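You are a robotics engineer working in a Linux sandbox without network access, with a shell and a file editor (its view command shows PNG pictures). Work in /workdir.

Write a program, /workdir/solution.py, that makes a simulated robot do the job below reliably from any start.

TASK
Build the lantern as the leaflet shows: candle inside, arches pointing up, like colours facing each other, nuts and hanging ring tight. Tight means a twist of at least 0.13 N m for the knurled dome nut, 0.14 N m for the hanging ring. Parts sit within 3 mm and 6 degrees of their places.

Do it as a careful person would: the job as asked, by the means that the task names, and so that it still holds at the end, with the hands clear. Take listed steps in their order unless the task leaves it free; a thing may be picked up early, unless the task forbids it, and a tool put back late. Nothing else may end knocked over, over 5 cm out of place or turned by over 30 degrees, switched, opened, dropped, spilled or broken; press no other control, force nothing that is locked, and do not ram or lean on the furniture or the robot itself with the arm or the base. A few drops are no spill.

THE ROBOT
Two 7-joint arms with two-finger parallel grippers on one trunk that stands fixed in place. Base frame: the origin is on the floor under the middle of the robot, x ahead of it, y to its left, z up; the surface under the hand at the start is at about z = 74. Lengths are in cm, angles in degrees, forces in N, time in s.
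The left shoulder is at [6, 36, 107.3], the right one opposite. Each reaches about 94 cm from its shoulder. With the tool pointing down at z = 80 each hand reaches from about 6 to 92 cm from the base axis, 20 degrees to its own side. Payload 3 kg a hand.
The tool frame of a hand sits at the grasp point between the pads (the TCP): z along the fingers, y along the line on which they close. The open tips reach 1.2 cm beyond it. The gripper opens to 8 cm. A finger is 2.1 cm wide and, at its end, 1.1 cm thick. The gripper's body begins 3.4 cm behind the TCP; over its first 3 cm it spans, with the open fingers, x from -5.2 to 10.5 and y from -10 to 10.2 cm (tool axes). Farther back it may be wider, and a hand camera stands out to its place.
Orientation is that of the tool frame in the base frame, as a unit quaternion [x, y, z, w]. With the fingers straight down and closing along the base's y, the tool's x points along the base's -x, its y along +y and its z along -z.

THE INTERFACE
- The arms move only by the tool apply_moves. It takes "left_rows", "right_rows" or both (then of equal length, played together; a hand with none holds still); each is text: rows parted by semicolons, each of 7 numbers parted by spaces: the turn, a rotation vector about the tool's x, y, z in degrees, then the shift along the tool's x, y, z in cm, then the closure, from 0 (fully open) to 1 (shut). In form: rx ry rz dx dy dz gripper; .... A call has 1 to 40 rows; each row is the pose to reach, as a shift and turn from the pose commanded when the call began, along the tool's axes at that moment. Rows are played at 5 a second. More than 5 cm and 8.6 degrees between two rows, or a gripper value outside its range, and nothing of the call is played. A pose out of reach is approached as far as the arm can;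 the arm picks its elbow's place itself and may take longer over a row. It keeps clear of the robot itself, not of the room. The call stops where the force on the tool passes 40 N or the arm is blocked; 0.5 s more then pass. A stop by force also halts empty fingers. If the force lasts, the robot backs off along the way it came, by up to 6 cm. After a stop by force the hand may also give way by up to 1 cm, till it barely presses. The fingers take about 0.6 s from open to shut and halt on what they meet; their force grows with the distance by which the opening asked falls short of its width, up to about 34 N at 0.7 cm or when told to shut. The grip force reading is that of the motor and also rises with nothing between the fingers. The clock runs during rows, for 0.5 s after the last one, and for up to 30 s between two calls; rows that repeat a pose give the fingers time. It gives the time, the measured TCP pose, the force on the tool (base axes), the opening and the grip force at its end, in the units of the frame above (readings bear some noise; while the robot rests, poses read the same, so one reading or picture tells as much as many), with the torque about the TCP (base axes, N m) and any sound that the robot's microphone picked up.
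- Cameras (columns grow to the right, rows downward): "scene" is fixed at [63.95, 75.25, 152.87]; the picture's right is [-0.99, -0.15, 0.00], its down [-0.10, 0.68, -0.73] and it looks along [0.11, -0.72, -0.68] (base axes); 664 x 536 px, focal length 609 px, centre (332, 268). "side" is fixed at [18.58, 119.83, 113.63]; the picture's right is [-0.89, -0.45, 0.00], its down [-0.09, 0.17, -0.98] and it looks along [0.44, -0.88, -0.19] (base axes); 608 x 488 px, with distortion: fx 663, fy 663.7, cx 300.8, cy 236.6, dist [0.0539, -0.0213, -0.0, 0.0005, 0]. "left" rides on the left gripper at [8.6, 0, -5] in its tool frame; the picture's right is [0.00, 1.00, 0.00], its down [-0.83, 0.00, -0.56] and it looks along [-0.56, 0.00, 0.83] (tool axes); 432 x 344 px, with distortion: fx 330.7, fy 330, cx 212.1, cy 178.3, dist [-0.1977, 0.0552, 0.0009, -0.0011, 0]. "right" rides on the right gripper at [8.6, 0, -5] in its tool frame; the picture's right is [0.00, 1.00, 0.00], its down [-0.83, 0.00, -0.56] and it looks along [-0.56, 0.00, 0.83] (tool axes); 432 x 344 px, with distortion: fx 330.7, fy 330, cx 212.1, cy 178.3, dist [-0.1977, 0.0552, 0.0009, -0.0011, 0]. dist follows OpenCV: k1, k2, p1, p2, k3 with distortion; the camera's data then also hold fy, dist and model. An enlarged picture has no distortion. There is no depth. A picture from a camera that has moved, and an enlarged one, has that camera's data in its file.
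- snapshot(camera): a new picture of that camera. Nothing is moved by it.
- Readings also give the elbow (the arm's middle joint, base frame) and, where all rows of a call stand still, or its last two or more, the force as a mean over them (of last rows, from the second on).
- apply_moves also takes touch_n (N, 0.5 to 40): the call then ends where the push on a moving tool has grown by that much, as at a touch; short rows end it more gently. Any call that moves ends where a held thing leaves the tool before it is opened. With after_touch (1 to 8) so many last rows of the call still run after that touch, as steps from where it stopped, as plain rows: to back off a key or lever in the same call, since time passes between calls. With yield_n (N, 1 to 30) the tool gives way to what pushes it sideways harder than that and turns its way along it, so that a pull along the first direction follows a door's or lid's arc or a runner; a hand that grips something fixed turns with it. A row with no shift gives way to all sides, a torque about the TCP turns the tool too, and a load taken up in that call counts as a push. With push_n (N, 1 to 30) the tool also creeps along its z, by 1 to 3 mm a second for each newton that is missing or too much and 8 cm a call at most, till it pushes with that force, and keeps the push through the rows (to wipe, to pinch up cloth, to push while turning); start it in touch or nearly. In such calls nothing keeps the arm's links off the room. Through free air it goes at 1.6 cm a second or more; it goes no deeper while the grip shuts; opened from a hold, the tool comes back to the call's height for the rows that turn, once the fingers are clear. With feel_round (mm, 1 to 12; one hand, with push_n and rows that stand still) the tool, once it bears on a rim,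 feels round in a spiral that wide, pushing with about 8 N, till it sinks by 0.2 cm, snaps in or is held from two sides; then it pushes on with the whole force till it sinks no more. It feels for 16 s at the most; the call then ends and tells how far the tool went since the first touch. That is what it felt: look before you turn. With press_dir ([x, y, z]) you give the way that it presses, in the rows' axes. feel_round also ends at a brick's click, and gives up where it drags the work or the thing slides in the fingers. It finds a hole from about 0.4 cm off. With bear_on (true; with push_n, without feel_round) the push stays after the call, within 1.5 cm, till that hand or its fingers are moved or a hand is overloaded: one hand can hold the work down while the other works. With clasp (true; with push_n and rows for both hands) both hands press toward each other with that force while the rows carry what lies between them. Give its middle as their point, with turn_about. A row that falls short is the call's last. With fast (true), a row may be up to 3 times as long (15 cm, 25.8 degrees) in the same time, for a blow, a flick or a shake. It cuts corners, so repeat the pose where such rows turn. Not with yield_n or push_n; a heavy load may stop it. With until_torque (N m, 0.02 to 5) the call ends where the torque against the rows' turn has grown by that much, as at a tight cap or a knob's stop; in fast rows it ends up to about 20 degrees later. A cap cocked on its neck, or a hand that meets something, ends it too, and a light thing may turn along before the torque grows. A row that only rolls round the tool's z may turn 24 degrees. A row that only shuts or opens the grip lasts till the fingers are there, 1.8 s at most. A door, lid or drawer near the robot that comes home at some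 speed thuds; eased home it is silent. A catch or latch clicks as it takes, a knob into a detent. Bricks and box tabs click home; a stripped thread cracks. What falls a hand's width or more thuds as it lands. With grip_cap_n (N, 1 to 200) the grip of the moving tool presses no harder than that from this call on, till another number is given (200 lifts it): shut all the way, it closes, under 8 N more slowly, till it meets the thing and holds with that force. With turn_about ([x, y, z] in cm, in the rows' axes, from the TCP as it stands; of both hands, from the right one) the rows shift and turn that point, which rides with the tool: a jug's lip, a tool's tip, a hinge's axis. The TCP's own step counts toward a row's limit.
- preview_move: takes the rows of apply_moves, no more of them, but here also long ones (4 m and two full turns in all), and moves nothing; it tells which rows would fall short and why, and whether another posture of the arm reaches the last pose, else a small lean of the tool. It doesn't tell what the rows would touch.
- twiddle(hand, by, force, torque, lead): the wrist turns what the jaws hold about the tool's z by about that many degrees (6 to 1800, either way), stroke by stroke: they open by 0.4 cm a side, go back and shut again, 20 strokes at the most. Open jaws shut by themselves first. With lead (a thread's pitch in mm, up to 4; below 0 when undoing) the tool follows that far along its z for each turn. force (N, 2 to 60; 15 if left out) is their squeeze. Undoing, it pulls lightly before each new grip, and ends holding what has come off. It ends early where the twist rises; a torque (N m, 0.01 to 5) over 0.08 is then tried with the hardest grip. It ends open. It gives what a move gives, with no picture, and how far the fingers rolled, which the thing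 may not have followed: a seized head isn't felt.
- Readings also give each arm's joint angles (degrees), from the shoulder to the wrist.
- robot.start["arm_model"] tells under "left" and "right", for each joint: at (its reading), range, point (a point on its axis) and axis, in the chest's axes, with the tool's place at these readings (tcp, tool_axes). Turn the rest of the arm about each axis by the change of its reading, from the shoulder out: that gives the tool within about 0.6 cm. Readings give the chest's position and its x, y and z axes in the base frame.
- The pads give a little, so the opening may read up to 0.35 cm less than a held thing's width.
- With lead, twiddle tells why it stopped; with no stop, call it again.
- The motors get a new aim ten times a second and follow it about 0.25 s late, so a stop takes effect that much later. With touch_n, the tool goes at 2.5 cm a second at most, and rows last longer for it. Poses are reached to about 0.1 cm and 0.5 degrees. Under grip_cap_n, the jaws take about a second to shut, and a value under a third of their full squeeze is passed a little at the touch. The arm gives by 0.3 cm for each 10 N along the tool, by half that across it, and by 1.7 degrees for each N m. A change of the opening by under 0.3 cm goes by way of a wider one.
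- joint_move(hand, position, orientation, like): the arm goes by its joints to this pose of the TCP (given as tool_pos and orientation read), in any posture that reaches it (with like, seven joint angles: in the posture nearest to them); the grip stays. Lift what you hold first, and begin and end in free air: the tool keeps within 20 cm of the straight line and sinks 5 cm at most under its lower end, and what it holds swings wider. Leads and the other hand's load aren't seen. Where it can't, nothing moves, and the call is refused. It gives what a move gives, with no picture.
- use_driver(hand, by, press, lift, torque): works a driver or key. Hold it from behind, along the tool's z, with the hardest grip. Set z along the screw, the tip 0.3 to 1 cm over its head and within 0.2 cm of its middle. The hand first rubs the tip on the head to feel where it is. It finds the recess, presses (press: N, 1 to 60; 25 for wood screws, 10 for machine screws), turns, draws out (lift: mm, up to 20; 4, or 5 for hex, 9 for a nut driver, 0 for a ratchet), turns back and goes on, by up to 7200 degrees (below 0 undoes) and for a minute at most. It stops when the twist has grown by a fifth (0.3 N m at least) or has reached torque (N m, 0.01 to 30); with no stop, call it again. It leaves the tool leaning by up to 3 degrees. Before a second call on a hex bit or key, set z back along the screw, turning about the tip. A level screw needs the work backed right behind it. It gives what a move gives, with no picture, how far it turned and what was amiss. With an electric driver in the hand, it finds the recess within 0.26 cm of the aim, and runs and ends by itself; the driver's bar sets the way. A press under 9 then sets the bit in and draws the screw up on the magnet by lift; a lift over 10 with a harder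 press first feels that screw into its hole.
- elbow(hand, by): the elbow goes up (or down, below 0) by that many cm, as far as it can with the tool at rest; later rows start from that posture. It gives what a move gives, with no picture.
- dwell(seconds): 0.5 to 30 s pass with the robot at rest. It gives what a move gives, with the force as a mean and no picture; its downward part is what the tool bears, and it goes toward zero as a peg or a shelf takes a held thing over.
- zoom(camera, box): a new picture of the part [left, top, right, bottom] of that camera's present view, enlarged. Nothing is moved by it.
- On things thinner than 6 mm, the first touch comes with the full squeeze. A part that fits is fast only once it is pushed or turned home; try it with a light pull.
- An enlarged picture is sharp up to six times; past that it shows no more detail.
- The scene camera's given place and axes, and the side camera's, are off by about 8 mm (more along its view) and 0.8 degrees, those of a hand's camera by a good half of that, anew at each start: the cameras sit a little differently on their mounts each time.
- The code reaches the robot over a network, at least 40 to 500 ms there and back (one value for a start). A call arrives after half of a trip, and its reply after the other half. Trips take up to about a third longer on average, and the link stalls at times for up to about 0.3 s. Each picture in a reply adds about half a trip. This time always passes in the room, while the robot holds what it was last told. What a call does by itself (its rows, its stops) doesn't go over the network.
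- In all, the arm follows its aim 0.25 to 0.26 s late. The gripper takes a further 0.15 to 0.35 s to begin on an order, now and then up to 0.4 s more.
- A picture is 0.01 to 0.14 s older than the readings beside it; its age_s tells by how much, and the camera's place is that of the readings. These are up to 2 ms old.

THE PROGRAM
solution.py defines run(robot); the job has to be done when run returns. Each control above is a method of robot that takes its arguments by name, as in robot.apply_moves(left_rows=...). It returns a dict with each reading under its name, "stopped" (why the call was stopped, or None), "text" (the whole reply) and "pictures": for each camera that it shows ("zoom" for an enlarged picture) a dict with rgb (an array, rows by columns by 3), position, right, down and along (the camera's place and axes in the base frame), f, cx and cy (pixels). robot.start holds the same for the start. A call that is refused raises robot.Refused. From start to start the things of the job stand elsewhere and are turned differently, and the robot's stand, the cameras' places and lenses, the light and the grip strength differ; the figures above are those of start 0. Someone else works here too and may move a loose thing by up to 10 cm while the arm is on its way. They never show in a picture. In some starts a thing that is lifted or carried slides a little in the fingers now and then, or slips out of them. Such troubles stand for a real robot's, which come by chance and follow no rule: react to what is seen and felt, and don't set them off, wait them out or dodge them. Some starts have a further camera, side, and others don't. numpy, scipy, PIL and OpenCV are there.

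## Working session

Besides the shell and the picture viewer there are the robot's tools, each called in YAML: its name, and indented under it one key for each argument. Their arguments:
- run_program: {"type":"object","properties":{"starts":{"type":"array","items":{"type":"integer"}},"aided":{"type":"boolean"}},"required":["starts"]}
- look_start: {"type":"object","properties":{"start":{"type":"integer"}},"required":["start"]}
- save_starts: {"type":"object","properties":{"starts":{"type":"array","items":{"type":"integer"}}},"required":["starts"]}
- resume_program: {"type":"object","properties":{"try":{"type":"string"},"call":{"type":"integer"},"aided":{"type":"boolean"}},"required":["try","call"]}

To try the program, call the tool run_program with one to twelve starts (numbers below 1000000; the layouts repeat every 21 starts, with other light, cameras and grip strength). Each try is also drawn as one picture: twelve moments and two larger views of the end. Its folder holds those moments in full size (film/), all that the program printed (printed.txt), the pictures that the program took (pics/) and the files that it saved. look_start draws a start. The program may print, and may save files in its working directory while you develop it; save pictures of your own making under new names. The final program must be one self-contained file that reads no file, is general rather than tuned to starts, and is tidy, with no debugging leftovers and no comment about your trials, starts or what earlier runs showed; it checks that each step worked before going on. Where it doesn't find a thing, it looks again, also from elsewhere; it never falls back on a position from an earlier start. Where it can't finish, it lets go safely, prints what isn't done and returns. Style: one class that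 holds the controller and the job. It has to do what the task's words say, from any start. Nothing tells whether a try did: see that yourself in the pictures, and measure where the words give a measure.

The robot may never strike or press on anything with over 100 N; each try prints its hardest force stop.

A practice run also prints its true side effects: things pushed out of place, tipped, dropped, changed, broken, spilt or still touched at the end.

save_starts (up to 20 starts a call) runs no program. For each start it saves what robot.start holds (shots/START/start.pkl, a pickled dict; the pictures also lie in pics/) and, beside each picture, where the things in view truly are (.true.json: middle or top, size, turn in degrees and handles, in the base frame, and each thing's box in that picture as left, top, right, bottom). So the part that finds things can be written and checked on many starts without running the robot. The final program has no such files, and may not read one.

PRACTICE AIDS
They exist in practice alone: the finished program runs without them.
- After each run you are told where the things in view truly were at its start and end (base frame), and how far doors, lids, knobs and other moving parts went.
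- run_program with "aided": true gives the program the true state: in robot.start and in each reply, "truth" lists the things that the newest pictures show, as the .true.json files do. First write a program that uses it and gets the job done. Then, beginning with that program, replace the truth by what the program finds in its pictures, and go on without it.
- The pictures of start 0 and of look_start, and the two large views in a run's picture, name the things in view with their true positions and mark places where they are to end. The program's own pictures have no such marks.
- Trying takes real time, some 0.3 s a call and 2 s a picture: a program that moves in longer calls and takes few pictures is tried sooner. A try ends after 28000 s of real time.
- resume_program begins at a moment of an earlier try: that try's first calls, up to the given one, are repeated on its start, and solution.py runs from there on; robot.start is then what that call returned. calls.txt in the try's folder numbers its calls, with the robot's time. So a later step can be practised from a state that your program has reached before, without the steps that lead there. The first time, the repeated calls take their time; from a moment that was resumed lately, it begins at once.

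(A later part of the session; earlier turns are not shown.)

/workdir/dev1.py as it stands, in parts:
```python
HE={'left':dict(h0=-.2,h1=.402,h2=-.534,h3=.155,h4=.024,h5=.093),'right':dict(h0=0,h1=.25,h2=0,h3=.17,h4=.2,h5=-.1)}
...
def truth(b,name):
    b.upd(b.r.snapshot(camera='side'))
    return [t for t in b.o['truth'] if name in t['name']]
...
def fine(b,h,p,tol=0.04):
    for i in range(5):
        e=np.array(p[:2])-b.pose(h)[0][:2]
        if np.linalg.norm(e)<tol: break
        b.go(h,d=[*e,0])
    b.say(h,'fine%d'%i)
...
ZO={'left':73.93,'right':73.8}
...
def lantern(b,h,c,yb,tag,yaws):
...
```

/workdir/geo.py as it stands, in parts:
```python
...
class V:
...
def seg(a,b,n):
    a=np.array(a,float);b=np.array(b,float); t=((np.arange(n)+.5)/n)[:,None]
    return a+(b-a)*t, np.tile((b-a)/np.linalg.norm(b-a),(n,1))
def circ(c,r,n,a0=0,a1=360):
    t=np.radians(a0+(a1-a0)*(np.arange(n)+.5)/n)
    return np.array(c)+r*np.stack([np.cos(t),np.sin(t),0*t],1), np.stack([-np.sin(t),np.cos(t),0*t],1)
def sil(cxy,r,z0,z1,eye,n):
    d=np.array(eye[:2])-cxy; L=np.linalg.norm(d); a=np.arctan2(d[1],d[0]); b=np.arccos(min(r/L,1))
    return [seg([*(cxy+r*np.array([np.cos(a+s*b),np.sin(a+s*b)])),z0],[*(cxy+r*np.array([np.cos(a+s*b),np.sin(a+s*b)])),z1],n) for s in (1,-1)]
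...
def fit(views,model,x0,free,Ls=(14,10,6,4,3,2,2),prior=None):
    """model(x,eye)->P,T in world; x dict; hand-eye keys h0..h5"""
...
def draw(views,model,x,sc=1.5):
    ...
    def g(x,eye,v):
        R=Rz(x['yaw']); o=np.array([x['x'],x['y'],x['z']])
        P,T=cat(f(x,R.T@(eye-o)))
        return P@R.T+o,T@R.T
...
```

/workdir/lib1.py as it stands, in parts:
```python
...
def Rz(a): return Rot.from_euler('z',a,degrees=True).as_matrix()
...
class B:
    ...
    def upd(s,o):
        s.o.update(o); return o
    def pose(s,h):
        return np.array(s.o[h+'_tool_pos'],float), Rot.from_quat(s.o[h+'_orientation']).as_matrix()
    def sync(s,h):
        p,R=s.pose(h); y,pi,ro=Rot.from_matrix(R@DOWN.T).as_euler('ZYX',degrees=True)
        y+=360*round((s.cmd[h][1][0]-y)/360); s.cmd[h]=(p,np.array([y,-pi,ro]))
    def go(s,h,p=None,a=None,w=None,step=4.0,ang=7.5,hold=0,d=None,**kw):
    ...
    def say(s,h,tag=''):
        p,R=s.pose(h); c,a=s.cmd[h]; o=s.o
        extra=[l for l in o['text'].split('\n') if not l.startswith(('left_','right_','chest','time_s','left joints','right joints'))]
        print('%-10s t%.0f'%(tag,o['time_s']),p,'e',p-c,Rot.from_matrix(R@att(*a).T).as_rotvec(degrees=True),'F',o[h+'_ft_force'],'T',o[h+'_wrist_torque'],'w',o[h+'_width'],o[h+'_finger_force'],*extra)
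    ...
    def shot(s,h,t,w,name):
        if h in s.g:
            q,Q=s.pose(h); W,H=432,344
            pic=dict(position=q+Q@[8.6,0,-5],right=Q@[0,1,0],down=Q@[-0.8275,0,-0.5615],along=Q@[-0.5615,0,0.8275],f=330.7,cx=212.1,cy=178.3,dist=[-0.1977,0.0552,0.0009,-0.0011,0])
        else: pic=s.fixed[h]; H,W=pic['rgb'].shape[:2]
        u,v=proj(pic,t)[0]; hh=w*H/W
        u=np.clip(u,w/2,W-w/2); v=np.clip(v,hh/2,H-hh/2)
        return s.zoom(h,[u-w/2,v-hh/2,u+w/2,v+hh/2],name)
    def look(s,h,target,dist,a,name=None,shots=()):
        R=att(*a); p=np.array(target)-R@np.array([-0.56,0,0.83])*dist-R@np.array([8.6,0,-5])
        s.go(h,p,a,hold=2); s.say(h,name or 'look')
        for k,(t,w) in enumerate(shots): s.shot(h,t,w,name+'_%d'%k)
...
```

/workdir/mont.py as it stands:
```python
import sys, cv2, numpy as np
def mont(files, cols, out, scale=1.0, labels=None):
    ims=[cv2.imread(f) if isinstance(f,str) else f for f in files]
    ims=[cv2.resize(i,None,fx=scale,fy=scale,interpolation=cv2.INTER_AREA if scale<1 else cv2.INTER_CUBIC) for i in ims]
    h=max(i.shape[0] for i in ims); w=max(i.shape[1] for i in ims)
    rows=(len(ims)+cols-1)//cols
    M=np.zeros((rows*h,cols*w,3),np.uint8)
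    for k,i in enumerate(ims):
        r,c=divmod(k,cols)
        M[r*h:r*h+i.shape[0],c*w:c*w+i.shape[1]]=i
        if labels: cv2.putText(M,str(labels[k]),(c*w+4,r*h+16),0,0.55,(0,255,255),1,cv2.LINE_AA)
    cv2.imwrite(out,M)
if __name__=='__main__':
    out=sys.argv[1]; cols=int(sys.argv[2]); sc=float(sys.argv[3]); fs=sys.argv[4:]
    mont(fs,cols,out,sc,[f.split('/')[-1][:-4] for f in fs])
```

View /workdir/v/a.png

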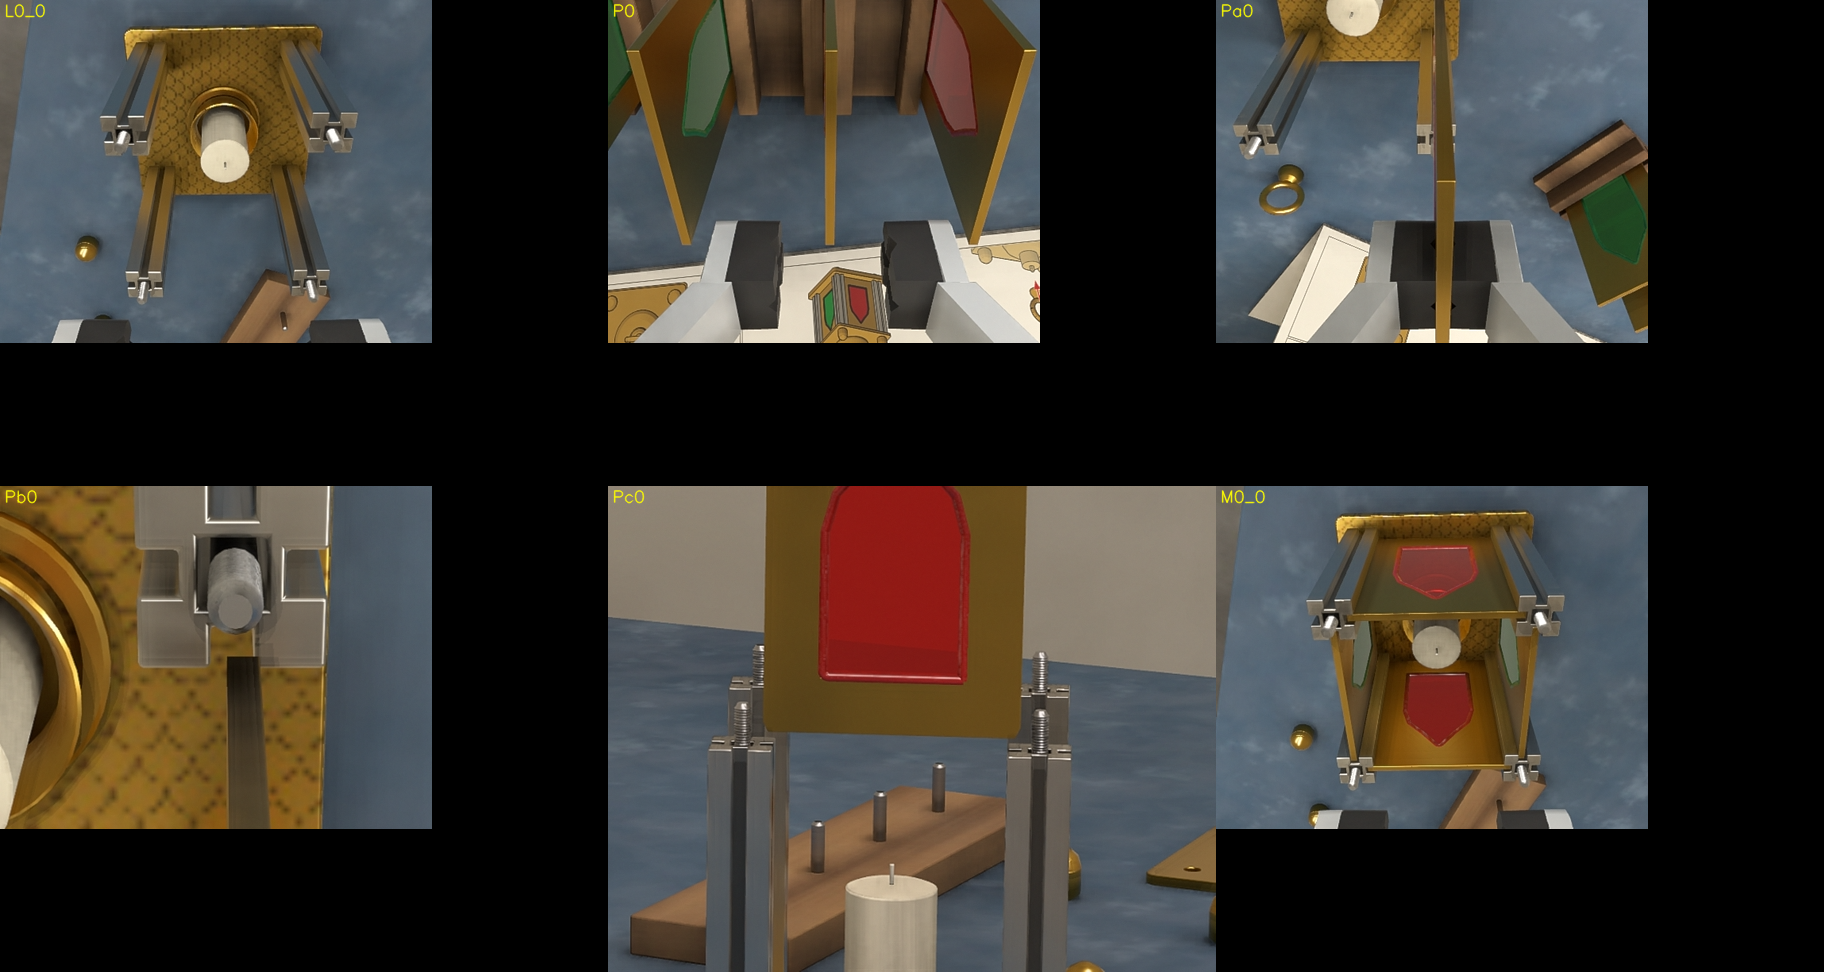

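```bash
cd /workdir && tail -3 runs/014_start0/calls.txt; cat >> dev1.py <<'E'
@place
def roofm(x,eye):
    L=[];t=.3
    for k in range(4):
        R=Rz(90*k); P,T=seg([5.57,-4.8,t],[5.57,4.8,t],30); L.append((P@R.T,T@R.T))
        L.append(circ(R@[4.2,4.2,t],.305,14))
    return L
@place
def nutm(x,eye):
    return sil(np.zeros(2),.88,.1,1.0,eye,10)+[circ([0,0,0.05],.88,12,np.degrees(np.arctan2(eye[1],eye[0]))-60,np.degrees(np.arctan2(eye[1],eye[0]))+60)]
E
cat > t3.py <<'E'
def run(robot):
    b=B(robot); b.fixed=pickle.load(open('/workdir/shots/0/start.pkl','rb'))['pictures']; b.maxn=100
    h='right'; he=HE[h]; Z=ZO[h]
    b.look(h,[64.1,-33.3,75],24,(0,0,0),'R',[([64.1,-33.3,75],220)])
    y=fit([V('R_0')],roofm,dict(he,x=64.1,y=-33.3,z=Z,yaw=0),['x','y','yaw'],Ls=(8,5,3,2))
    rp=np.array([y['x'],y['y'],0]); ry=y['yaw']
    b.shot('side',[64,-33,76],70,'Rs')
    b.go(h,[60,-15,100]); c,yb,tops=lantern(b,h,[67.06,1.8],21,'L',(21,111))
    b.go(h,rp+[0,0,98],ry,w=4.4); b.go(h,rp+[0,0,81],step=3); b.go(h,rp+[0,0,77.9],step=.5,touch_n=3); fine(b,h,rp,.06)
    b.go(h,w=0,hold=3,grip_cap_n=200); b.say(h,'grip'); g=b.pose(h)[0]
    b.go(h,d=[0,0,3],step=1,hold=2); b.say(h,'lift'); b.go(h,[*g[:2],94],step=3,hold=1)
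    zc=87.3+g[2]-74
    b.go(h,c+[0,0,94],yb,step=3); b.go(h,c+[0,0,zc+.5],step=1); q=b.pose(h)[0]
    b.shot(h,q-[0,0,3],432,'Ra'); b.shot('side',q-[0,0,3.8],110,'Rb')
    y=fit([V('Ra')],roofm,dict(he,x=q[0],y=q[1],z=q[2]-g[2]+Z,yaw=yb),['x','y','yaw'],Ls=(10,6,4,3,2)); print(q,c,yb)
    cv2.imwrite('Rad.png',draw([V('Ra')],roofm,y,1)[0])
    t=c+[q[0]-y['x'],q[1]-y['y'],0]
    b.go(h,t+[0,0,zc+.5],2*yb-y['yaw']); fine(b,h,t,.03)
    b.go(h,d=[0,0,-2.2],step=.2,touch_n=4); b.say(h,'in')
    if b.pose(h)[0][2]>zc-.8:
        b.go(h,hold=3,push_n=4,feel_round=3); b.say(h,'feel')
    b.go(h,w=4.4,hold=3); b.go(h,d=[0,0,6],step=3); print(truth(b,'roof'))
    b.shot('side',c+[0,0,88],110,'Rc')
    N=[(61.0,-12.8),(71.8,-24.6),(65.4,-10.2),(64.2,-21.6)]
    for i,k in enumerate((2,)):
        n=N[i]
        b.go(h,[*n,96],0,w=3.4); b.go(h,[*n,80],step=3,hold=1); b.shot(h,[*n,75],90,'N%d'%i)
        y=fit([V('N%d'%i)],nutm,dict(he,x=n[0],y=n[1],z=Z,yaw=0),['x','y'],Ls=(14,10,6,4,3)); n=(y['x'],y['y'])
        cv2.imwrite('Nd.png',draw([V('N%d'%i)],nutm,y,1)[0])
        b.go(h,[*n,75.5],step=.5,touch_n=3); fine(b,h,n,.04)
        b.go(h,w=0,hold=3,grip_cap_n=200); b.say(h,'grip'); g=b.pose(h)[0]
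        b.go(h,d=[0,0,18],step=3)
        r=c+Rz(yb+90*k)@[4.2,4.2,0]; yw=yb+90*k+45-180-40; zc=87.3+g[2]-74
        b.go(h,r+[0,0,94],yw,step=3); b.go(h,r+[0,0,zc+.5],step=1); fine(b,h,r,.03); q=b.pose(h)[0]
        b.shot(h,q-[0,0,1.3],100,'Na%d'%i)
        b.go(h,d=[0,0,-1.6],step=.1,touch_n=2.5); b.say(h,'in'); print('zc',zc)
        b.shot('side',q-[0,0,1.3],110,'Nb%d'%i)
        b.upd(robot.twiddle(hand=h,by=360,force=15,torque=0.2,lead=1.2)); b.say(h,'tw'); print(b.o['text'])
        b.shot('side',q-[0,0,1.3],110,'Nc%d'%i); print(truth(b,'nut'))
E
cat lib1.py geo.py dev1.py t3.py > solution.py
```

```text
265 496.2 s apply_moves
266 496.5 s zoom
267 504.4 s apply_moves
```

resume_program:
  try: "014_start0"
  call: 267
  aided: true

```text
start 0: the program ran to its end; ended at 578 s after 53 calls; force stops 1, the hardest at 40 N; side effects: none; picture: runs/015_start0/film.png
truly, at the start (base frame, cm): lantern base middle [70.5, 2.1, 80.6], turned -77.0 degrees; grooved pillar middle [78.7, -13.7, 80.6], turned -92.0 degrees; grooved pillar middle [78.5, -18.9, 80.6], turned -92.0 degrees; grooved pillar middle [78.3, -24.1, 80.6], turned -92.0 degrees; grooved pillar middle [78.2, -29.3, 80.6], turned -92.0 degrees; red glazed panel middle [82.4, 37.8, 80.0], turned -24.0 degrees; green glazed panel middle [78.6, 29.0, 80.0], turned -24.0 degrees; red glazed panel middle [80.5, 33.4, 80.0], turned -24.0 degrees; green glazed panel middle [76.7, 24.6, 80.0], turned -24.0 degrees; candle cup middle [63.9, 14.1, 75.0], turned -67.0 degrees; candle middle [81.4, 9.0, 76.5], turned -107.0 degrees; lantern roof middle [64.1, -33.3, 76.5], turned -90.0 degrees; knurled dome nut middle [61.0, -12.8, 75.0], turned -84.0 degrees; knurled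 dome nut middle [71.8, -24.6, 75.0], turned -87.0 degrees; knurled dome nut middle [65.4, -10.2, 75.0], turned -55.0 degrees; knurled dome nut middle [64.2, -21.6, 75.0], turned -118.0 degrees
truly, at the end (base frame, cm): lantern base middle [67.2, 1.8, 80.6], turned -69.0 degrees; grooved pillar middle [72.7, -0.6, 80.8], turned -69.0 degrees; grooved pillar middle [69.6, 7.3, 80.8], turned -69.0 degrees; grooved pillar middle [64.8, -3.6, 80.8], turned -70.0 degrees; grooved pillar middle [61.8, 4.2, 80.8], turned -69.0 degrees; red glazed panel middle [68.8, -2.0, 80.8], turned 21.0 degrees; green glazed panel middle [71.1, 3.4, 80.8], turned -69.0 degrees; red glazed panel middle [65.6, 5.8, 80.8], turned 21.0 degrees; green glazed panel middle [63.2, 0.4, 80.8], turned -68.0 degrees; candle cup middle [67.3, 1.7, 76.6], turned -47.0 degrees; lantern roof middle [67.2, 1.9, 88.6], turned -69.0 degrees; knurled dome nut middle [61.0, -12.8, 75.0], turned -84.0 degrees; knurled dome nut middle [71.8, -24.6, 75.0], turned -87.0 degrees; knurled dome nut middle [65.4, -10.2, 75.0], turned -55.0 degrees; knurled dome nut middle [64.2, -21.6, 75.0], turned -118.0 degrees; hanging ring middle [86.7, 0.3, 76.3], turned -79.0 degrees
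top_z': [86.1, 91.1]}]
median px 0.511 inl 0.71 28
{'x': '61.110+-0.006', 'y': '-12.806+-0.003'}
fine4      t558 [ 61.16 -12.86  82.59] e [-0.04 -0.04  0.02] [-0.11  0.   -0.12] F [0.0, -0.2, 0.2] T [0.05, 0.0, 0.0] w 3.42 0.1 stops so far: 1, the hardest at 40 N
grip       t560 [ 61.17 -12.85  82.6 ] e [-0.03 -0.03  0.03] [-0.12  0.46  0.01] F [0.1, 0.1, -0.2] T [-0.02, -0.03, 0.01] w 0.02 24.0 stops so far: 1, the hardest at 40 N
fine4      t570 [64.55 -3.64 96.38] e [ 0.03  0.09 -0.02] [-0.36  0.03 -0.19] F [-0.8, 0.6, 0.1] T [-0.01, -0.02, 0.03] w 0.02 24.4 stops so far: 1, the hardest at 40 N
in         t575 [64.64 -3.71 94.75] e [ 0.12  0.02 -0.05] [-0.36  0.03 -0.19] F [0.4, -1.1, -0.2] T [0.03, -0.02, -0.01] w 0.02 24.0 stops so far: 1, the hardest at 40 N
zc 95.89999999999998
tw         t577 [64.64 -3.71 94.77] e [ 0.12  0.02 -0.03] [-0.36  0.03 -0.19] F [-0.5, 0.1, -0.1] T [0.05, -0.01, -0.01] w 0.02 24.3 stops so far: 1, the hardest at 40 N fingers rolled: 0.0 strokes: 0 stopped: the jaws are shut, and hold nothing
time_s: 577.4
left_tool_pos: [52.03, 40.09, 104.09]
left_orientation: [0.003, 1.0, -0.002, -0.002]
left_ft_force: [-0.1, 0.0, 0.1]
left_mean force: [0.03, -0.17, -0.19]
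left_wrist_torque: [-0.02, 0.01, -0.01]
left_width: 2.41
left_finger_force: 0.0
left_joint angles: [-14.8, -12.6, 9.4, 137.2, 2.6, 55.5, -7.4]
left_elbow: [7.36, 35.11, 139.84]
right_tool_pos: [64.64, -3.71, 94.77]
right_orientation: [-0.222, 0.975, -0.003, -0.001]
right_ft_force: [-0.5, 0.1, -0.1]
right_mean force: [0.02, 0.02, 0.05]
right_wrist_torque: [0.05, -0.01, -0.01]
right_width: 0.02
right_finger_force: 24.3
right_joint angles: [8.2, 30.5, 24.2, 97.1, -14.9, 55.7, 12.3]
right_elbow: [27.85, -29.5, 130.65]
chest position: [0.0, 0.0, 107.3]
chest axes: [[1.0, 0.0, 0.0], [0.0, 1.0, 0.0], [0.0, 0.0, 1.0]]
stops so far: 1, the hardest at 40 N
fingers rolled: 0.0
strokes: 0
stopped: the jaws are shut, and hold nothing
[{'name': 'knurled dome nut', 'centre': [61.0, -12.8, 75.0], 'size': [1.8, 1.8, 2.0], 'yaw': -84.0, 'tilt': 0, 'foot_top_z': [74.0, 76.0]}, {'name': 'knurled dome nut', 'centre': [71.8, -24.6, 75.0], 'size': [1.8, 1.8, 2.0], 'yaw': -87.0, 'tilt': 0, 'foot_top_z': [74.0, 76.0]}, {'name': 'knurled dome nut', 'centre': [65.4, -10.2, 75.0], 'size': [1.8, 1.8, 2.0], 'yaw': -55.0, 'tilt': 0, 'foot_top_z': [74.0, 76.0]}, {'name': 'knurled dome nut', 'centre': [64.2, -21.6, 75.0], 'size': [1.8, 1.8, 2.0], 'yaw': -118.0, 'tilt': 0, 'foot_top_z': [74.0, 76.0]}]
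```

```bash
cd /workdir; cut -c1-330 runs/015_start0/printed.txt | grep -v median | head -40; cd runs/015_start0; python3 ../../mont.py ../../v/a.png 4 0.8 R_0.png Rs.png Rad.png Rb.png Rc.png Nd.png Na0.png Nb0.png Nc0.png
```

```text
R          t503 [ 59.3  -33.33  89.92] e [ 0.04 -0.03  0.  ] [0.11 0.11 0.  ] F [0.5, -0.7, 0.0] T [0.02, 0.01, 0.0] w 3.23 0.1
{'x': '64.061+-0.008', 'y': '-33.255+-0.007', 'yaw': '0.235+-0.099'}
L0         t508 [63.65  0.5  97.14] e [ 0.06  0.03 -0.12] [-0.11 -0.02 -0.13] F [0.5, 0.0, 0.7] T [0.02, 0.04, 0.01] w 3.23 0.0
L1         t512 [68.44 -1.61 97.23] e [ 0.05  0.06 -0.03] [-0.29 -0.22 -0.22] F [0.4, -0.6, 0.0] T [0.04, 0.01, 0.02] w 3.23 0.0
{'x': '67.053+-0.006', 'y': '1.763+-0.005', 'yaw': '20.847+-0.088'}
{'x': '69.499+-0.004', 'y': '7.188+-0.006', 'yaw': '20.638+-0.307', 't': '12.135+-0.007'}
pillar 0 [ 0.02 -0.    0.  ] -0.20906834335018587
{'x': '61.636+-0.002', 'y': '4.197+-0.004', 'yaw': '20.863+-0.170', 't': '12.117+-0.005'}
pillar 1 [0. 0. 0.] 0.016072736772354546
{'x': '64.667+-0.003', 'y': '-3.654+-0.003', 'yaw': '19.650+-0.222', 't': '12.138+-0.006'}
pillar 2 [ 0.04 -0.01  0.  ] -1.1971838456676345
{'x': '72.508+-0.005', 'y': '-0.680+-0.004', 'yaw': '20.745+-0.246', 't': '12.134+-0.006'}
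pillar 3 [ 0.03 -0.02  0.  ] -0.10171956600493459
fine0      t523 [ 64.05 -33.2   77.95] e [-0.01  0.06  0.05] [-0.    0.23  0.11] F [0.2, 0.3, 0.2] T [-0.04, -0.03, 0.0] w 4.38 0.0
grip       t525 [ 64.04 -33.22  77.95] e [-0.02  0.04  0.05] [-0.12  0.23  0.11] F [0.0, 0.7, -1.1] T [-0.07, -0.09, 0.02] w 2.35 33.9
lift       t527 [ 64.06 -33.36  80.99] e [-0.   -0.1   0.09] [-0.    0.23  0.11] F [-0.2, 0.0, -3.0] T [0.01, -0.02, -0.02] w 2.35 33.6
{'x': '67.123+-0.002', 'y': '1.685+-0.003', 'yaw': '20.565+-0.034'}
[67.11  1.73 91.66] [67.05  1.76  0.  ] 20.846952783730966
fine4      t540 [67.1   1.82 91.64] e [ 0.1   0.   -0.11] [-0.13  0.09  0.08] F [-0.1, 0.4, -2.4] T [-0.01, 0.01, 0.0] w 2.35 34.4
in         t543 [67.03  1.82 90.05] e [0. 0. 0.] [-0. -0. -0.] F [0.4, -0.1, -2.3] T [0.06, 0.02, -0.01] w 2.35 33.6 stopped in row 12 (right hand): the force on the tool changed by as much as was asked; the commanded pose now lies on the row's line, as far along as the tool got
[{'name': 'lantern roof', 'centre': [67.1, 1.8, 88.6], 'size': [11.2, 11.2, 5.0], 'yaw': -69.0, 'tilt': 0, 'foot_top_z': [86.1, 91.1]}]
{'x': '61.110+-0.006', 'y': '-12.806+-0.003'}
fine4      t558 [ 61.16 -12.86  82.59] e [-0.04 -0.04  0.02] [-0.11  0.   -0.12] F [0.0, -0.2, 0.2] T [0.05, 0.0, 0.0] w 3.42 0.1 stops so far: 1, the hardest at 40 N
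grip       t560 [ 61.17 -12.85  82.6 ] e [-0.03 -0.03  0.03] [-0.12  0.46  0.01] F [0.1, 0.1, -0.2] T [-0.02, -0.03, 0.01] w 0.02 24.0 stops so far: 1, the hardest at 40 N
fine4      t570 [64.55 -3.64 96.38] e [ 0.03  0.09 -0.02] [-0.36  0.03 -0.19] F [-0.8, 0.6, 0.1] T [-0.01, -0.02, 0.03] w 0.02 24.4 stops so far: 1, the hardest at 40 N
in         t575 [64.64 -3.71 94.75] e [ 0.12  0.02 -0.05] [-0.36  0.03 -0.19] F [0.4, -1.1, -0.2] T [0.03, -0.02, -0.01] w 0.02 24.0 stops so far: 1, the hardest at 40 N
zc 95.89999999999998
tw         t577 [64.64 -3.71 94.77] e [ 0.12  0.02 -0.03] [-0.36  0.03 -0.19] F [-0.5, 0.1, -0.1] T [0.05, -0.01, -0.01] w 0.02 24.3 stops so far: 1, the hardest at 40 N fingers rolled: 0.0 strokes: 0 stopped: the jaws are shut, and hold nothing
time_s: 577.4
left_tool_pos: [52.03, 40.09, 104.09]
left_orientation: [0.003, 1.0, -0.002, -0.002]
left_ft_force: [-0.1, 0.0, 0.1]
left_mean force: [0.03, -0.17, -0.19]
left_wrist_torque: [-0.02, 0.01, -0.01]
left_width: 2.41
left_finger_force: 0.0
left_joint angles: [-14.8, -12.6, 9.4, 137.2, 2.6, 55.5, -7.4]
left_elbow: [7.36, 35.11, 139.84]
right_tool_pos: [64.64, -3.71, 94.77]
right_orientation: [-0.222, 0.975, -0.003, -0.001]
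```

View /workdir/v/a.png

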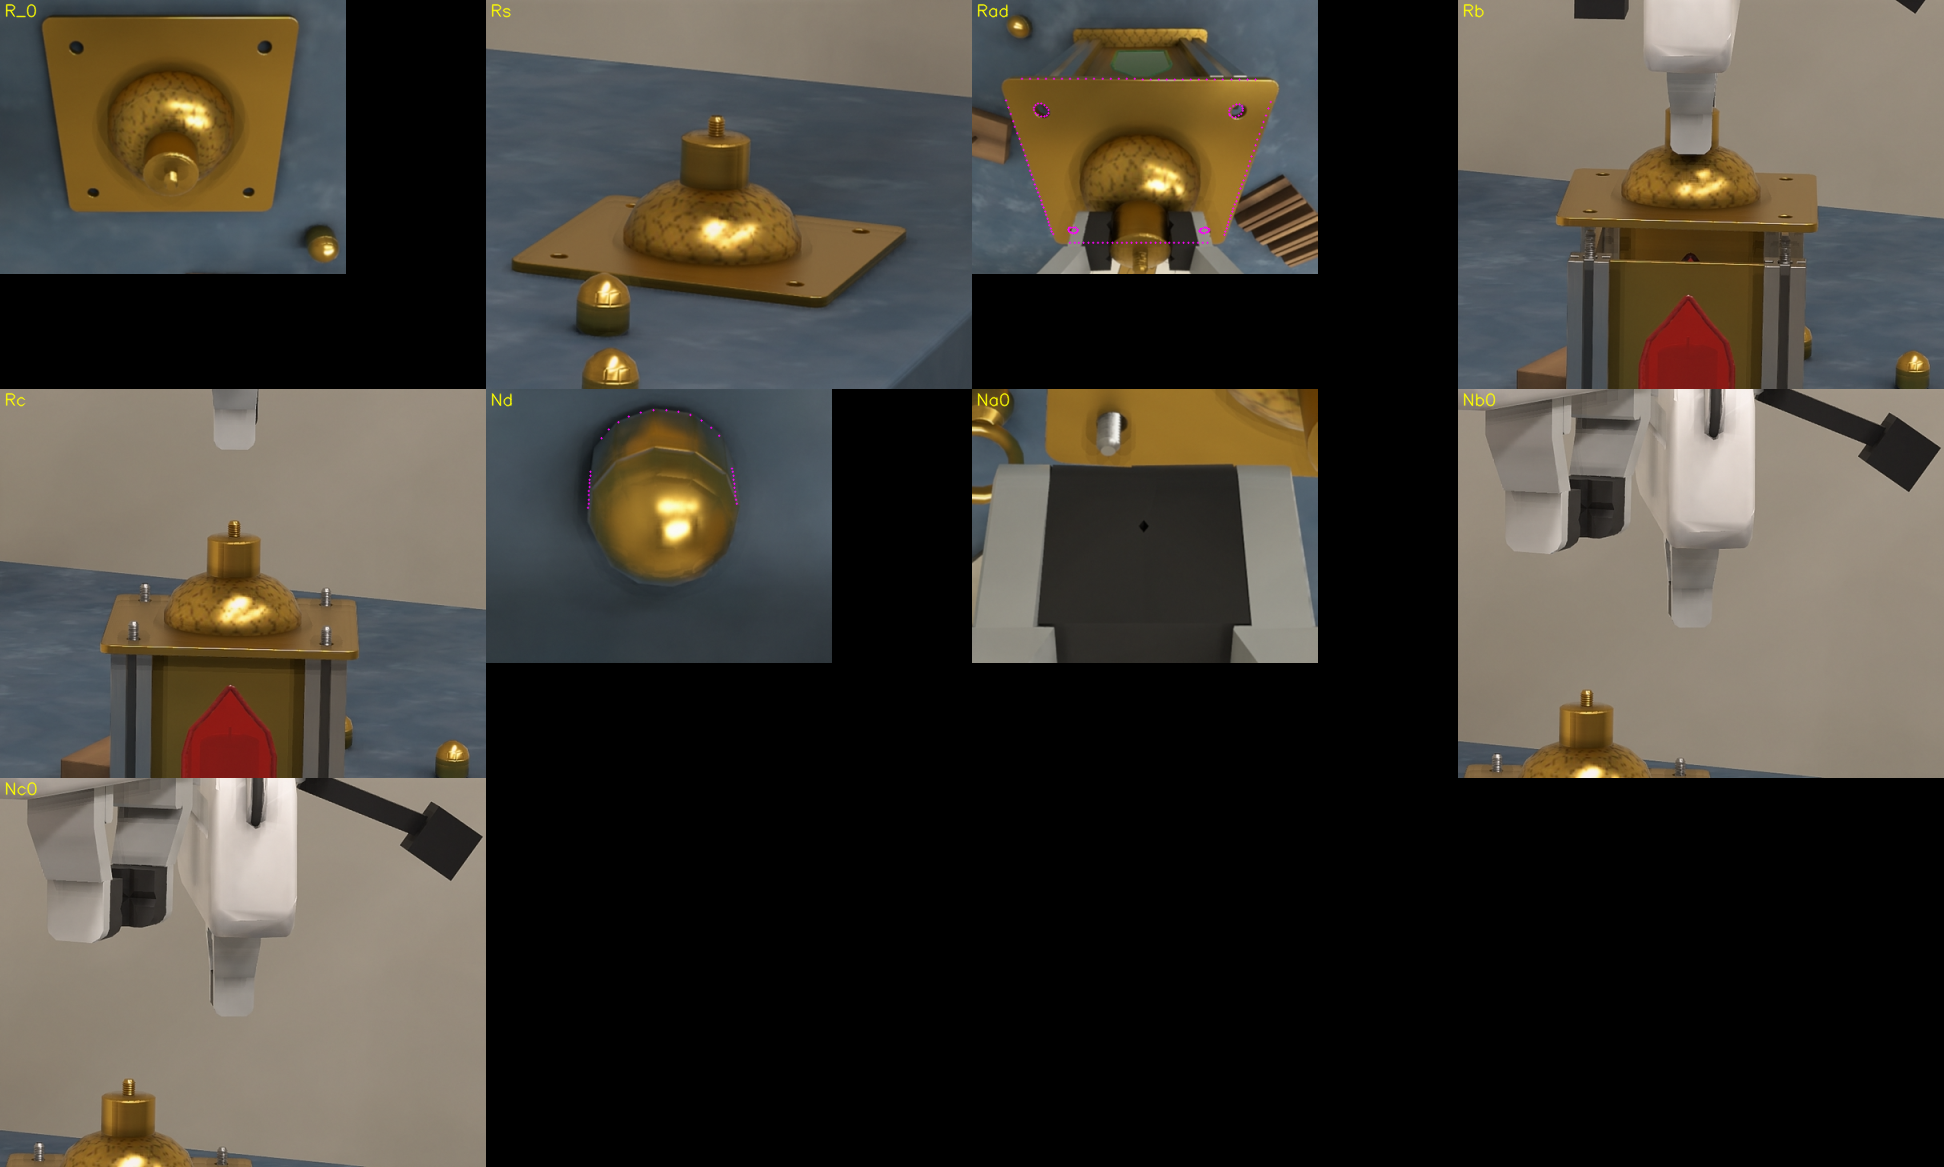

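```bash
cd /workdir && sed -n 292,306p runs/015_start0/calls.txt; python3 - <<'E'
s=open('/workdir/mont.py').read()
s=s.replace("    ims=[cv2.resize(i,None,fx=scale","    if same: ims=[cv2.resize(i,(432,int(432*i.shape[0]/i.shape[1])),interpolation=cv2.INTER_AREA) for i in ims]\n    ims=[cv2.resize(i,None,fx=scale").replace("labels=None):","labels=None, same=True):")
open('/workdir/mont.py','w').write(s)
E
cat > t4.py <<'E'
def run(robot):
    b=B(robot); b.fixed=pickle.load(open('/workdir/shots/0/start.pkl','rb'))['pictures']; b.maxn=100
    h='right'; he=HE[h]; Z=ZO[h]
    b.look(h,[67,1.8,86.4],22,(21,0,0),'R',[([67,1.8,86.4],250)])
    y=fit([V('R_0')],roofm,dict(he,x=67.1,y=1.8,z=Z+12.1,yaw=21),['x','y','yaw'],Ls=(8,5,3,2))
    c=np.array([y['x'],y['y'],0]); yb=y['yaw']
    N=[(64.2,-21.6),(61.0,-12.8)]
    for i,k in enumerate((2,1)):
        n=N[i]
        b.go(h,[*n,96],90,w=3.4); b.go(h,[*n,80],step=.5,touch_n=5); b.shot(h,[*n,75],90,'N%d'%i)
        y=fit([V('N%d'%i)],nutm,dict(he,x=n[0],y=n[1],z=Z,yaw=0),['x','y'],Ls=(14,10,6,4,3)); n=(y['x'],y['y'])
        b.go(h,[*n,75.5],step=.5,touch_n=3); fine(b,h,n,.04)
        b.go(h,w=0,hold=3,grip_cap_n=200); b.say(h,'grip'); g=b.pose(h)[0]
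        b.go(h,d=[0,0,18],step=3)
        r=c+Rz(yb+90*k)@[4.2,4.2,0]; yw=(yb+90*k+45+90)%180-90; zc=87.3+g[2]-74
        b.go(h,r+[0,0,94],yw,step=3); b.go(h,r+[0,0,zc+.5],step=.5,touch_n=3); fine(b,h,r,.03); q=b.pose(h)[0]
        b.shot(h,q-[0,0,1.3],100,'Na%d'%i)
        b.go(h,d=[0,0,-1.6],step=.1,touch_n=2.5); b.say(h,'in'); print('zc',zc)
        b.shot('side',q-[0,0,1.3],110,'Nb%d'%i)
        for j in range(6):
            b.upd(robot.twiddle(hand=h,by=(90,180,360,720,720,720)[j] if i==0 else 1800,force=15,torque=0.2,lead=1.0)); b.sync(h); b.say(h,'tw'); print(b.o['right_joint angles'])
            print([t for t in truth(b,'nut') if t['centre'][2]>80])
            if 'twist' in b.o['text'] or j==5: break
            if i==1 and j==1: break
        b.shot('side',q-[0,0,1.3],110,'Nc%d'%i)
        b.go(h,w=3.4,hold=2); b.go(h,d=[0,0,8])
    print(truth(b,'base'))
E
cat lib1.py geo.py dev1.py t4.py > solution.py
```

```text
292 543.4 s apply_moves
293 545.2 s apply_moves
294 546.4 s apply_moves
295 546.7 s snapshot
296 547.1 s zoom
297 549.2 s apply_moves
298 551.4 s apply_moves
299 551.7 s zoom
300 553.2 s apply_moves
301 554.1 s apply_moves
302 555.1 s apply_moves
303 556.1 s apply_moves
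304 557.1 s apply_moves
305 558.1 s apply_moves
306 560.1 s apply_moves
```

resume_program:
  try: "015_start0"
  call: 296
  aided: true

```text
start 0: the program crashed; ended at 917 s after 118 calls; force stops 0; side effects: none; picture: runs/016_start0/film.png
truly, at the start (base frame, cm): lantern base middle [70.5, 2.1, 80.6], turned -77.0 degrees; grooved pillar middle [78.7, -13.7, 80.6], turned -92.0 degrees; grooved pillar middle [78.5, -18.9, 80.6], turned -92.0 degrees; grooved pillar middle [78.3, -24.1, 80.6], turned -92.0 degrees; grooved pillar middle [78.2, -29.3, 80.6], turned -92.0 degrees; red glazed panel middle [82.4, 37.8, 80.0], turned -24.0 degrees; green glazed panel middle [78.6, 29.0, 80.0], turned -24.0 degrees; red glazed panel middle [80.5, 33.4, 80.0], turned -24.0 degrees; green glazed panel middle [76.7, 24.6, 80.0], turned -24.0 degrees; candle cup middle [63.9, 14.1, 75.0], turned -67.0 degrees; candle middle [81.4, 9.0, 76.5], turned -107.0 degrees; lantern roof middle [64.1, -33.3, 76.5], turned -90.0 degrees; knurled dome nut middle [61.0, -12.8, 75.0], turned -84.0 degrees; knurled dome nut middle [71.8, -24.6, 75.0], turned -87.0 degrees; knurled dome nut middle [65.4, -10.2, 75.0], turned -55.0 degrees; knurled dome nut middle [64.2, -21.6, 75.0], turned -118.0 degrees
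truly, at the end (base frame, cm): lantern base middle [69.3, 0.8, 80.6], turned -94.0 degrees; grooved pillar middle [73.3, -3.7, 80.8], turned -94.0 degrees; grooved pillar middle [73.8, 4.7, 80.8], turned -94.0 degrees; grooved pillar middle [64.9, -3.2, 80.8], turned -94.0 degrees; grooved pillar middle [65.4, 5.2, 80.8], turned -94.0 degrees; red glazed panel middle [69.2, -3.4, 80.8], turned -4.0 degrees; green glazed panel middle [73.6, 0.5, 80.8], turned -93.0 degrees; red glazed panel middle [69.5, 5.0, 80.8], turned -4.0 degrees; green glazed panel middle [65.1, 1.0, 80.8], turned -93.0 degrees; candle cup middle [69.4, 0.7, 76.6], turned -72.0 degrees; candle middle [69.4, 0.8, 78.5], turned 178.0 degrees; lantern roof middle [69.4, 0.7, 88.6], turned -94.0 degrees; knurled dome nut middle [61.0, -12.8, 75.0], turned -84.0 degrees; knurled dome nut middle [71.8, -24.6, 75.0], turned -87.0 degrees; knurled dome nut middle [65.4, -10.2, 75.0], turned -55.0 degrees; knurled dome nut middle [64.9, -3.2, 87.5], turned -180.0 degrees
98.89  0.5   0.18]
OUT OF REACH [61.34 -4.1  96.82] [98.89  0.5   0.18]
OUT OF REACH [61.34 -4.1  96.82] [98.89  0.5   0.18]
OUT OF REACH [61.34 -4.1  96.82] [98.89  0.5   0.18]
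OUT OF REACH [61.34 -4.1  96.82] [98.89  0.5   0.18]
OUT OF REACH [61.34 -4.1  96.82] [98.89  0.5   0.18]
OUT OF REACH [61.34 -4.1  96.82] [98.89  0.5   0.18]
OUT OF REACH [61.34 -4.1  96.82] [98.89  0.5   0.18]
OUT OF REACH [61.34 -4.1  96.82] [98.89  0.5   0.18]
OUT OF REACH [61.34 -4.1  96.82] [98.89  0.5   0.18]
OUT OF REACH [61.34 -4.1  96.82] [98.89  0.5   0.18]
OUT OF REACH [61.34 -4.1  96.82] [98.89  0.5   0.18]
OUT OF REACH [61.34 -4.1  96.82] [98.89  0.5   0.18]
OUT OF REACH [61.34 -4.1  96.82] [98.89  0.5   0.18]
OUT OF REACH [61.34 -4.1  96.82] [98.89  0.5   0.18]
OUT OF REACH [61.34 -4.1  96.82] [98.89  0.5   0.18]
OUT OF REACH [61.34 -4.1  96.82] [98.89  0.5   0.18]
OUT OF REACH [61.34 -4.1  96.82] [98.89  0.5   0.18]
OUT OF REACH [61.34 -4.1  96.82] [98.89  0.5   0.18]
OUT OF REACH [61.34 -4.1  96.82] [98.89  0.5   0.18]
OUT OF REACH [61.34 -4.1  96.82] [98.89  0.5   0.18]
OUT OF REACH [61.34 -4.1  96.82] [98.89  0.5   0.18]
OUT OF REACH [61.34 -4.1  96.82] [98.89  0.5   0.18]
Traceback (most recent call last):
  File "solution.py", line 251, in run
    b.go(h,r+[0,0,94],yw,step=3); b.go(h,r+[0,0,zc+.5],step=.5,touch_n=3); fine(b,h,r,.03); q=b.pose(h)[0]
    ~~~~^^^^^^^^^^^^^^^^^^^^^^^^
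  File "solution.py", line 36, in go
    return o if o['stopped'] else s.go(h,p,a,step=step,ang=ang,hold=hold,**kw)
                                  ~~~~^^^^^^^^^^^^^^^^^^^^^^^^^^^^^^^^^^^^^^^^
  File "solution.py", line 36, in go
    return o if o['stopped'] else s.go(h,p,a,step=step,ang=ang,hold=hold,**kw)
                                  ~~~~^^^^^^^^^^^^^^^^^^^^^^^^^^^^^^^^^^^^^^^^
  File "solution.py", line 36, in go
    return o if o['stopped'] else s.go(h,p,a,step=step,ang=ang,hold=hold,**kw)
                                  ~~~~^^^^^^^^^^^^^^^^^^^^^^^^^^^^^^^^^^^^^^^^
  File "solution.py", line 35, in go
    o=s.go(h,(p+p0)/2,(a+a0)/2,step=step,ang=ang,**kw)
  File "solution.py", line 38, in go
    if s.n>s.maxn: raise RuntimeError('call guard')
                   ^^^^^^^^^^^^^^^^^^^^^^^^^^^^^^^^
RuntimeError: call guard
```

```bash
cd /workdir; cut -c1-360 runs/016_start0/printed.txt | grep -v median | head -50; cd runs/016_start0; python3 ../../mont.py ../../v/a.png 4 0.9 R_0.png Na0.png Nb0.png Nc0.png N1.png Na1.png Nb1.png Nc1.png
```

```text
R          t549 [63.5   0.39 99.74] e [-0.03 -0.08  0.08] [ 0.09  0.13 -0.27] F [-0.1, 0.4, -0.2] T [0.0, -0.01, -0.02] w 4.4 0.1
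{'x': '67.202+-0.010', 'y': '1.819+-0.007', 'yaw': '21.208+-0.114'}
{'x': '64.153+-0.006', 'y': '-21.447+-0.015'}
fine2      t565 [ 64.14 -21.44  75.39] e [-0.06 -0.13 -0.11] [0.08 0.08 0.  ] F [0.3, 0.6, -0.4] T [0.0, -0.02, -0.01] w 3.45 0.0
grip       t567 [ 64.15 -21.44  75.39] e [-0.05 -0.13 -0.11] [0.08 0.08 0.  ] F [-0.3, -0.4, 0.4] T [0.01, -0.03, 0.03] w 1.65 33.9
fine0      t574 [64.82 -3.63 88.97] e [ 0.01 -0.01 -0.22] [ 0.06 -0.1   0.12] F [0.4, 0.0, -0.3] T [-0.02, -0.03, -0.03] w 1.65 34.1
in         t577 [64.79 -3.64 88.36] e [0. 0. 0.] [ 0. -0. -0.] F [-0.2, 0.2, 0.2] T [-0.01, -0.02, 0.02] w 1.61 34.3 stopped in row 9 (right hand): the force on the tool changed by as much as was asked; the commanded pose now lies on the row's line, as far along as the tool got
zc 88.69
tw         t593 [64.69 -3.67 88.41] e [0. 0. 0.] [0. 0. 0.] F [0.6, -1.0, 0.3] T [0.02, 0.02, 0.01] w 2.68 0.0 fingers rolled: 74.0 strokes: 3 stopped: the twist at the wrist rose to the torque asked for
[17.7, 33.8, 12.4, 100.2, -9.3, 45.7, 51.0]
[{'name': 'knurled dome nut', 'centre': [64.6, -3.5, 87.9], 'size': [1.8, 1.8, 2.0], 'yaw': 138.0, 'tilt': 0, 'foot_top_z': [87.0, 88.9]}]
tw         t607 [64.71 -3.47 88.48] e [0. 0. 0.] [-0. -0. -0.] F [-0.3, -0.6, -0.2] T [-0.01, 0.03, -0.04] w 2.78 0.2 fingers rolled: 9.0 strokes: 2 stopped: the twist at the wrist rose to the torque asked for
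[21.1, 33.1, 8.8, 100.9, -6.8, 44.2, 67.3]
[{'name': 'knurled dome nut', 'centre': [64.6, -3.4, 87.9], 'size': [1.8, 1.8, 2.0], 'yaw': 122.0, 'tilt': 0, 'foot_top_z': [87.0, 88.9]}]
tw         t648 [64.66 -3.29 88.5 ] e [0. 0. 0.] [ 0.  0. -0.] F [-0.3, 0.1, -0.6] T [0.02, -0.01, 0.02] w 2.77 0.1 fingers rolled: 360.0 strokes: 5
[0.9, 38.1, 32.3, 99.2, -26.1, 48.5, -100.2]
[{'name': 'knurled dome nut', 'centre': [64.7, -3.3, 87.9], 'size': [1.8, 1.8, 2.0], 'yaw': 123.0, 'tilt': 0, 'foot_top_z': [86.9, 88.8]}]
tw         t695 [64.77 -3.32 88.48] e [0. 0. 0.] [0. 0. 0.] F [0.8, -0.6, 1.3] T [0.08, -0.07, 0.03] w 2.65 0.0 fingers rolled: 720.0 strokes: 6
[52.7, 36.2, -26.5, 100.1, 20.7, 46.2, 69.9]
[{'name': 'knurled dome nut', 'centre': [64.8, -3.3, 87.7], 'size': [1.8, 1.8, 2.0], 'yaw': 110.0, 'tilt': 0, 'foot_top_z': [86.7, 88.7]}]
tw         t747 [64.8  -3.36 88.52] e [0. 0. 0.] [-0. -0.  0.] F [0.3, 0.2, -0.8] T [0.02, 0.0, -0.01] w 2.8 0.0 fingers rolled: 720.0 strokes: 5
[40.4, 33.5, -12.5, 100.7, 8.5, 44.3, 77.4]
[{'name': 'knurled dome nut', 'centre': [64.8, -3.3, 87.5], 'size': [1.8, 1.8, 2.0], 'yaw': 105.0, 'tilt': 0, 'foot_top_z': [86.6, 88.5]}]
tw         t812 [64.88 -3.18 88.6 ] e [0. 0. 0.] [-0. -0.  0.] F [0.6, -0.3, 0.3] T [0.01, -0.02, -0.01] w 2.69 0.0 fingers rolled: 720.0 strokes: 6
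[30.4, 33.2, -1.2, 99.9, -0.5, 44.7, 46.7]
[{'name': 'knurled dome nut', 'centre': [64.9, -3.2, 87.5], 'size': [1.8, 1.8, 2.0], 'yaw': -180.0, 'tilt': 0, 'foot_top_z': [86.5, 88.4]}]
OUT OF REACH [62.94 -7.99 96.3 ] [216.54   1.1    0.4 ]
OUT OF REACH [ 61.  -12.8  96. ] [90.  0.  0.]
{'x': '60.915+-0.007', 'y': '-12.934+-0.008'}
fine4      t835 [ 60.83 -12.9   81.87] e [-0.04  0.02  0.11] [-0.05  0.1  -0.11] F [-0.3, -0.1, -0.8] T [0.01, 0.02, 0.0] w 3.37 0.0
grip       t837 [ 60.82 -12.9   81.87] e [-0.05  0.02  0.11] [-0.05  0.1  -0.11] F [-0.3, 1.4, 0.0] T [0.0, -0.01, 0.02] w 0.0 27.1
OUT OF REACH [61.32 -4.35 96.88] [102.36   0.51   0.15]
OUT OF REACH [61.34 -4.09 96.83] [98.89  0.5   0.18]
OUT OF REACH [61.34 -4.1  96.83] [98.89  0.5   0.18]
OUT OF REACH [61.34 -4.1  96.82] [98.89  0.5   0.18]
OUT OF REACH [61.34 -4.1  96.82] [98.89  0.5   0.18]
OUT OF REACH [61.34 -4.1  96.82] [98.89  0.5   0.18]
OUT OF REACH [61.34 -4.1  96.82] [98.89  0.5   0.18]
OUT OF REACH [61.34 -4.1  96.82] [98.89  0.5   0.18]
OUT OF REACH [61.34 -4.1  96.82] [98.89  0.5   0.18]
OUT OF REACH [61.34 -4.1  96.82] [98.89  0.5   0.18]
OUT OF REACH [61.34 -4.1  96.82] [98.89  0.5   0.18]
OUT OF REACH [61.34 -4.1  96.82] [98.89  0.5   0.18]
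OUT OF REACH [61.34 -4.1  96.82] [98.89  0.5   0.18]
OUT OF REACH [61.34 -4.1  96.82] [98.89  0.5   0.18]
OUT OF REACH [61.34 -4.1  96.83] [98.89  0.5   0.18]
OUT OF REACH [61.34 -4.1  96.82] [98.89  0.5   0.18]
OUT OF REACH [61.34 -4.1  96.82] [98.89  0.5   0.18]
OUT OF REACH [61.34 -4.1  96.82] [98.89  0.5   0.18]
OUT OF REACH [61.34 -4.1  96.82] [98.89  0.5   0.18][ WARN:0@0.067] global loadsave.cpp:275 findDecoder imread_('Na1.png'): can't open/read file: check file path/integrity
[ WARN:0@0.067] global loadsave.cpp:275 findDecoder imread_('Nb1.png'): can't open/read file: check file path/integrity
[ WARN:0@0.067] global loadsave.cpp:275 findDecoder imread_('Nc1.png'): can't open/read file: check file path/integrity
Traceback (most recent call last):
  File "/workdir/runs/016_start0/../../mont.py", line 16, in <module>
    mont(fs,cols,out,sc,[f.split('/')[-1][:-4] for f in fs])
    ~~~~^^^^^^^^^^^^^^^^^^^^^^^^^^^^^^^^^^^^^^^^^^^^^^^^^^^^
  File "/workdir/runs/016_start0/../../mont.py", line 4, in mont
    if same: ims=[cv2.resize(i,(432,int(432*i.shape[0]/i.shape[1])),interpolation=cv2.INTER_AREA) for i in ims]
                                            ^^^^^^^
AttributeError: 'NoneType' object has no attribute 'shape'
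```

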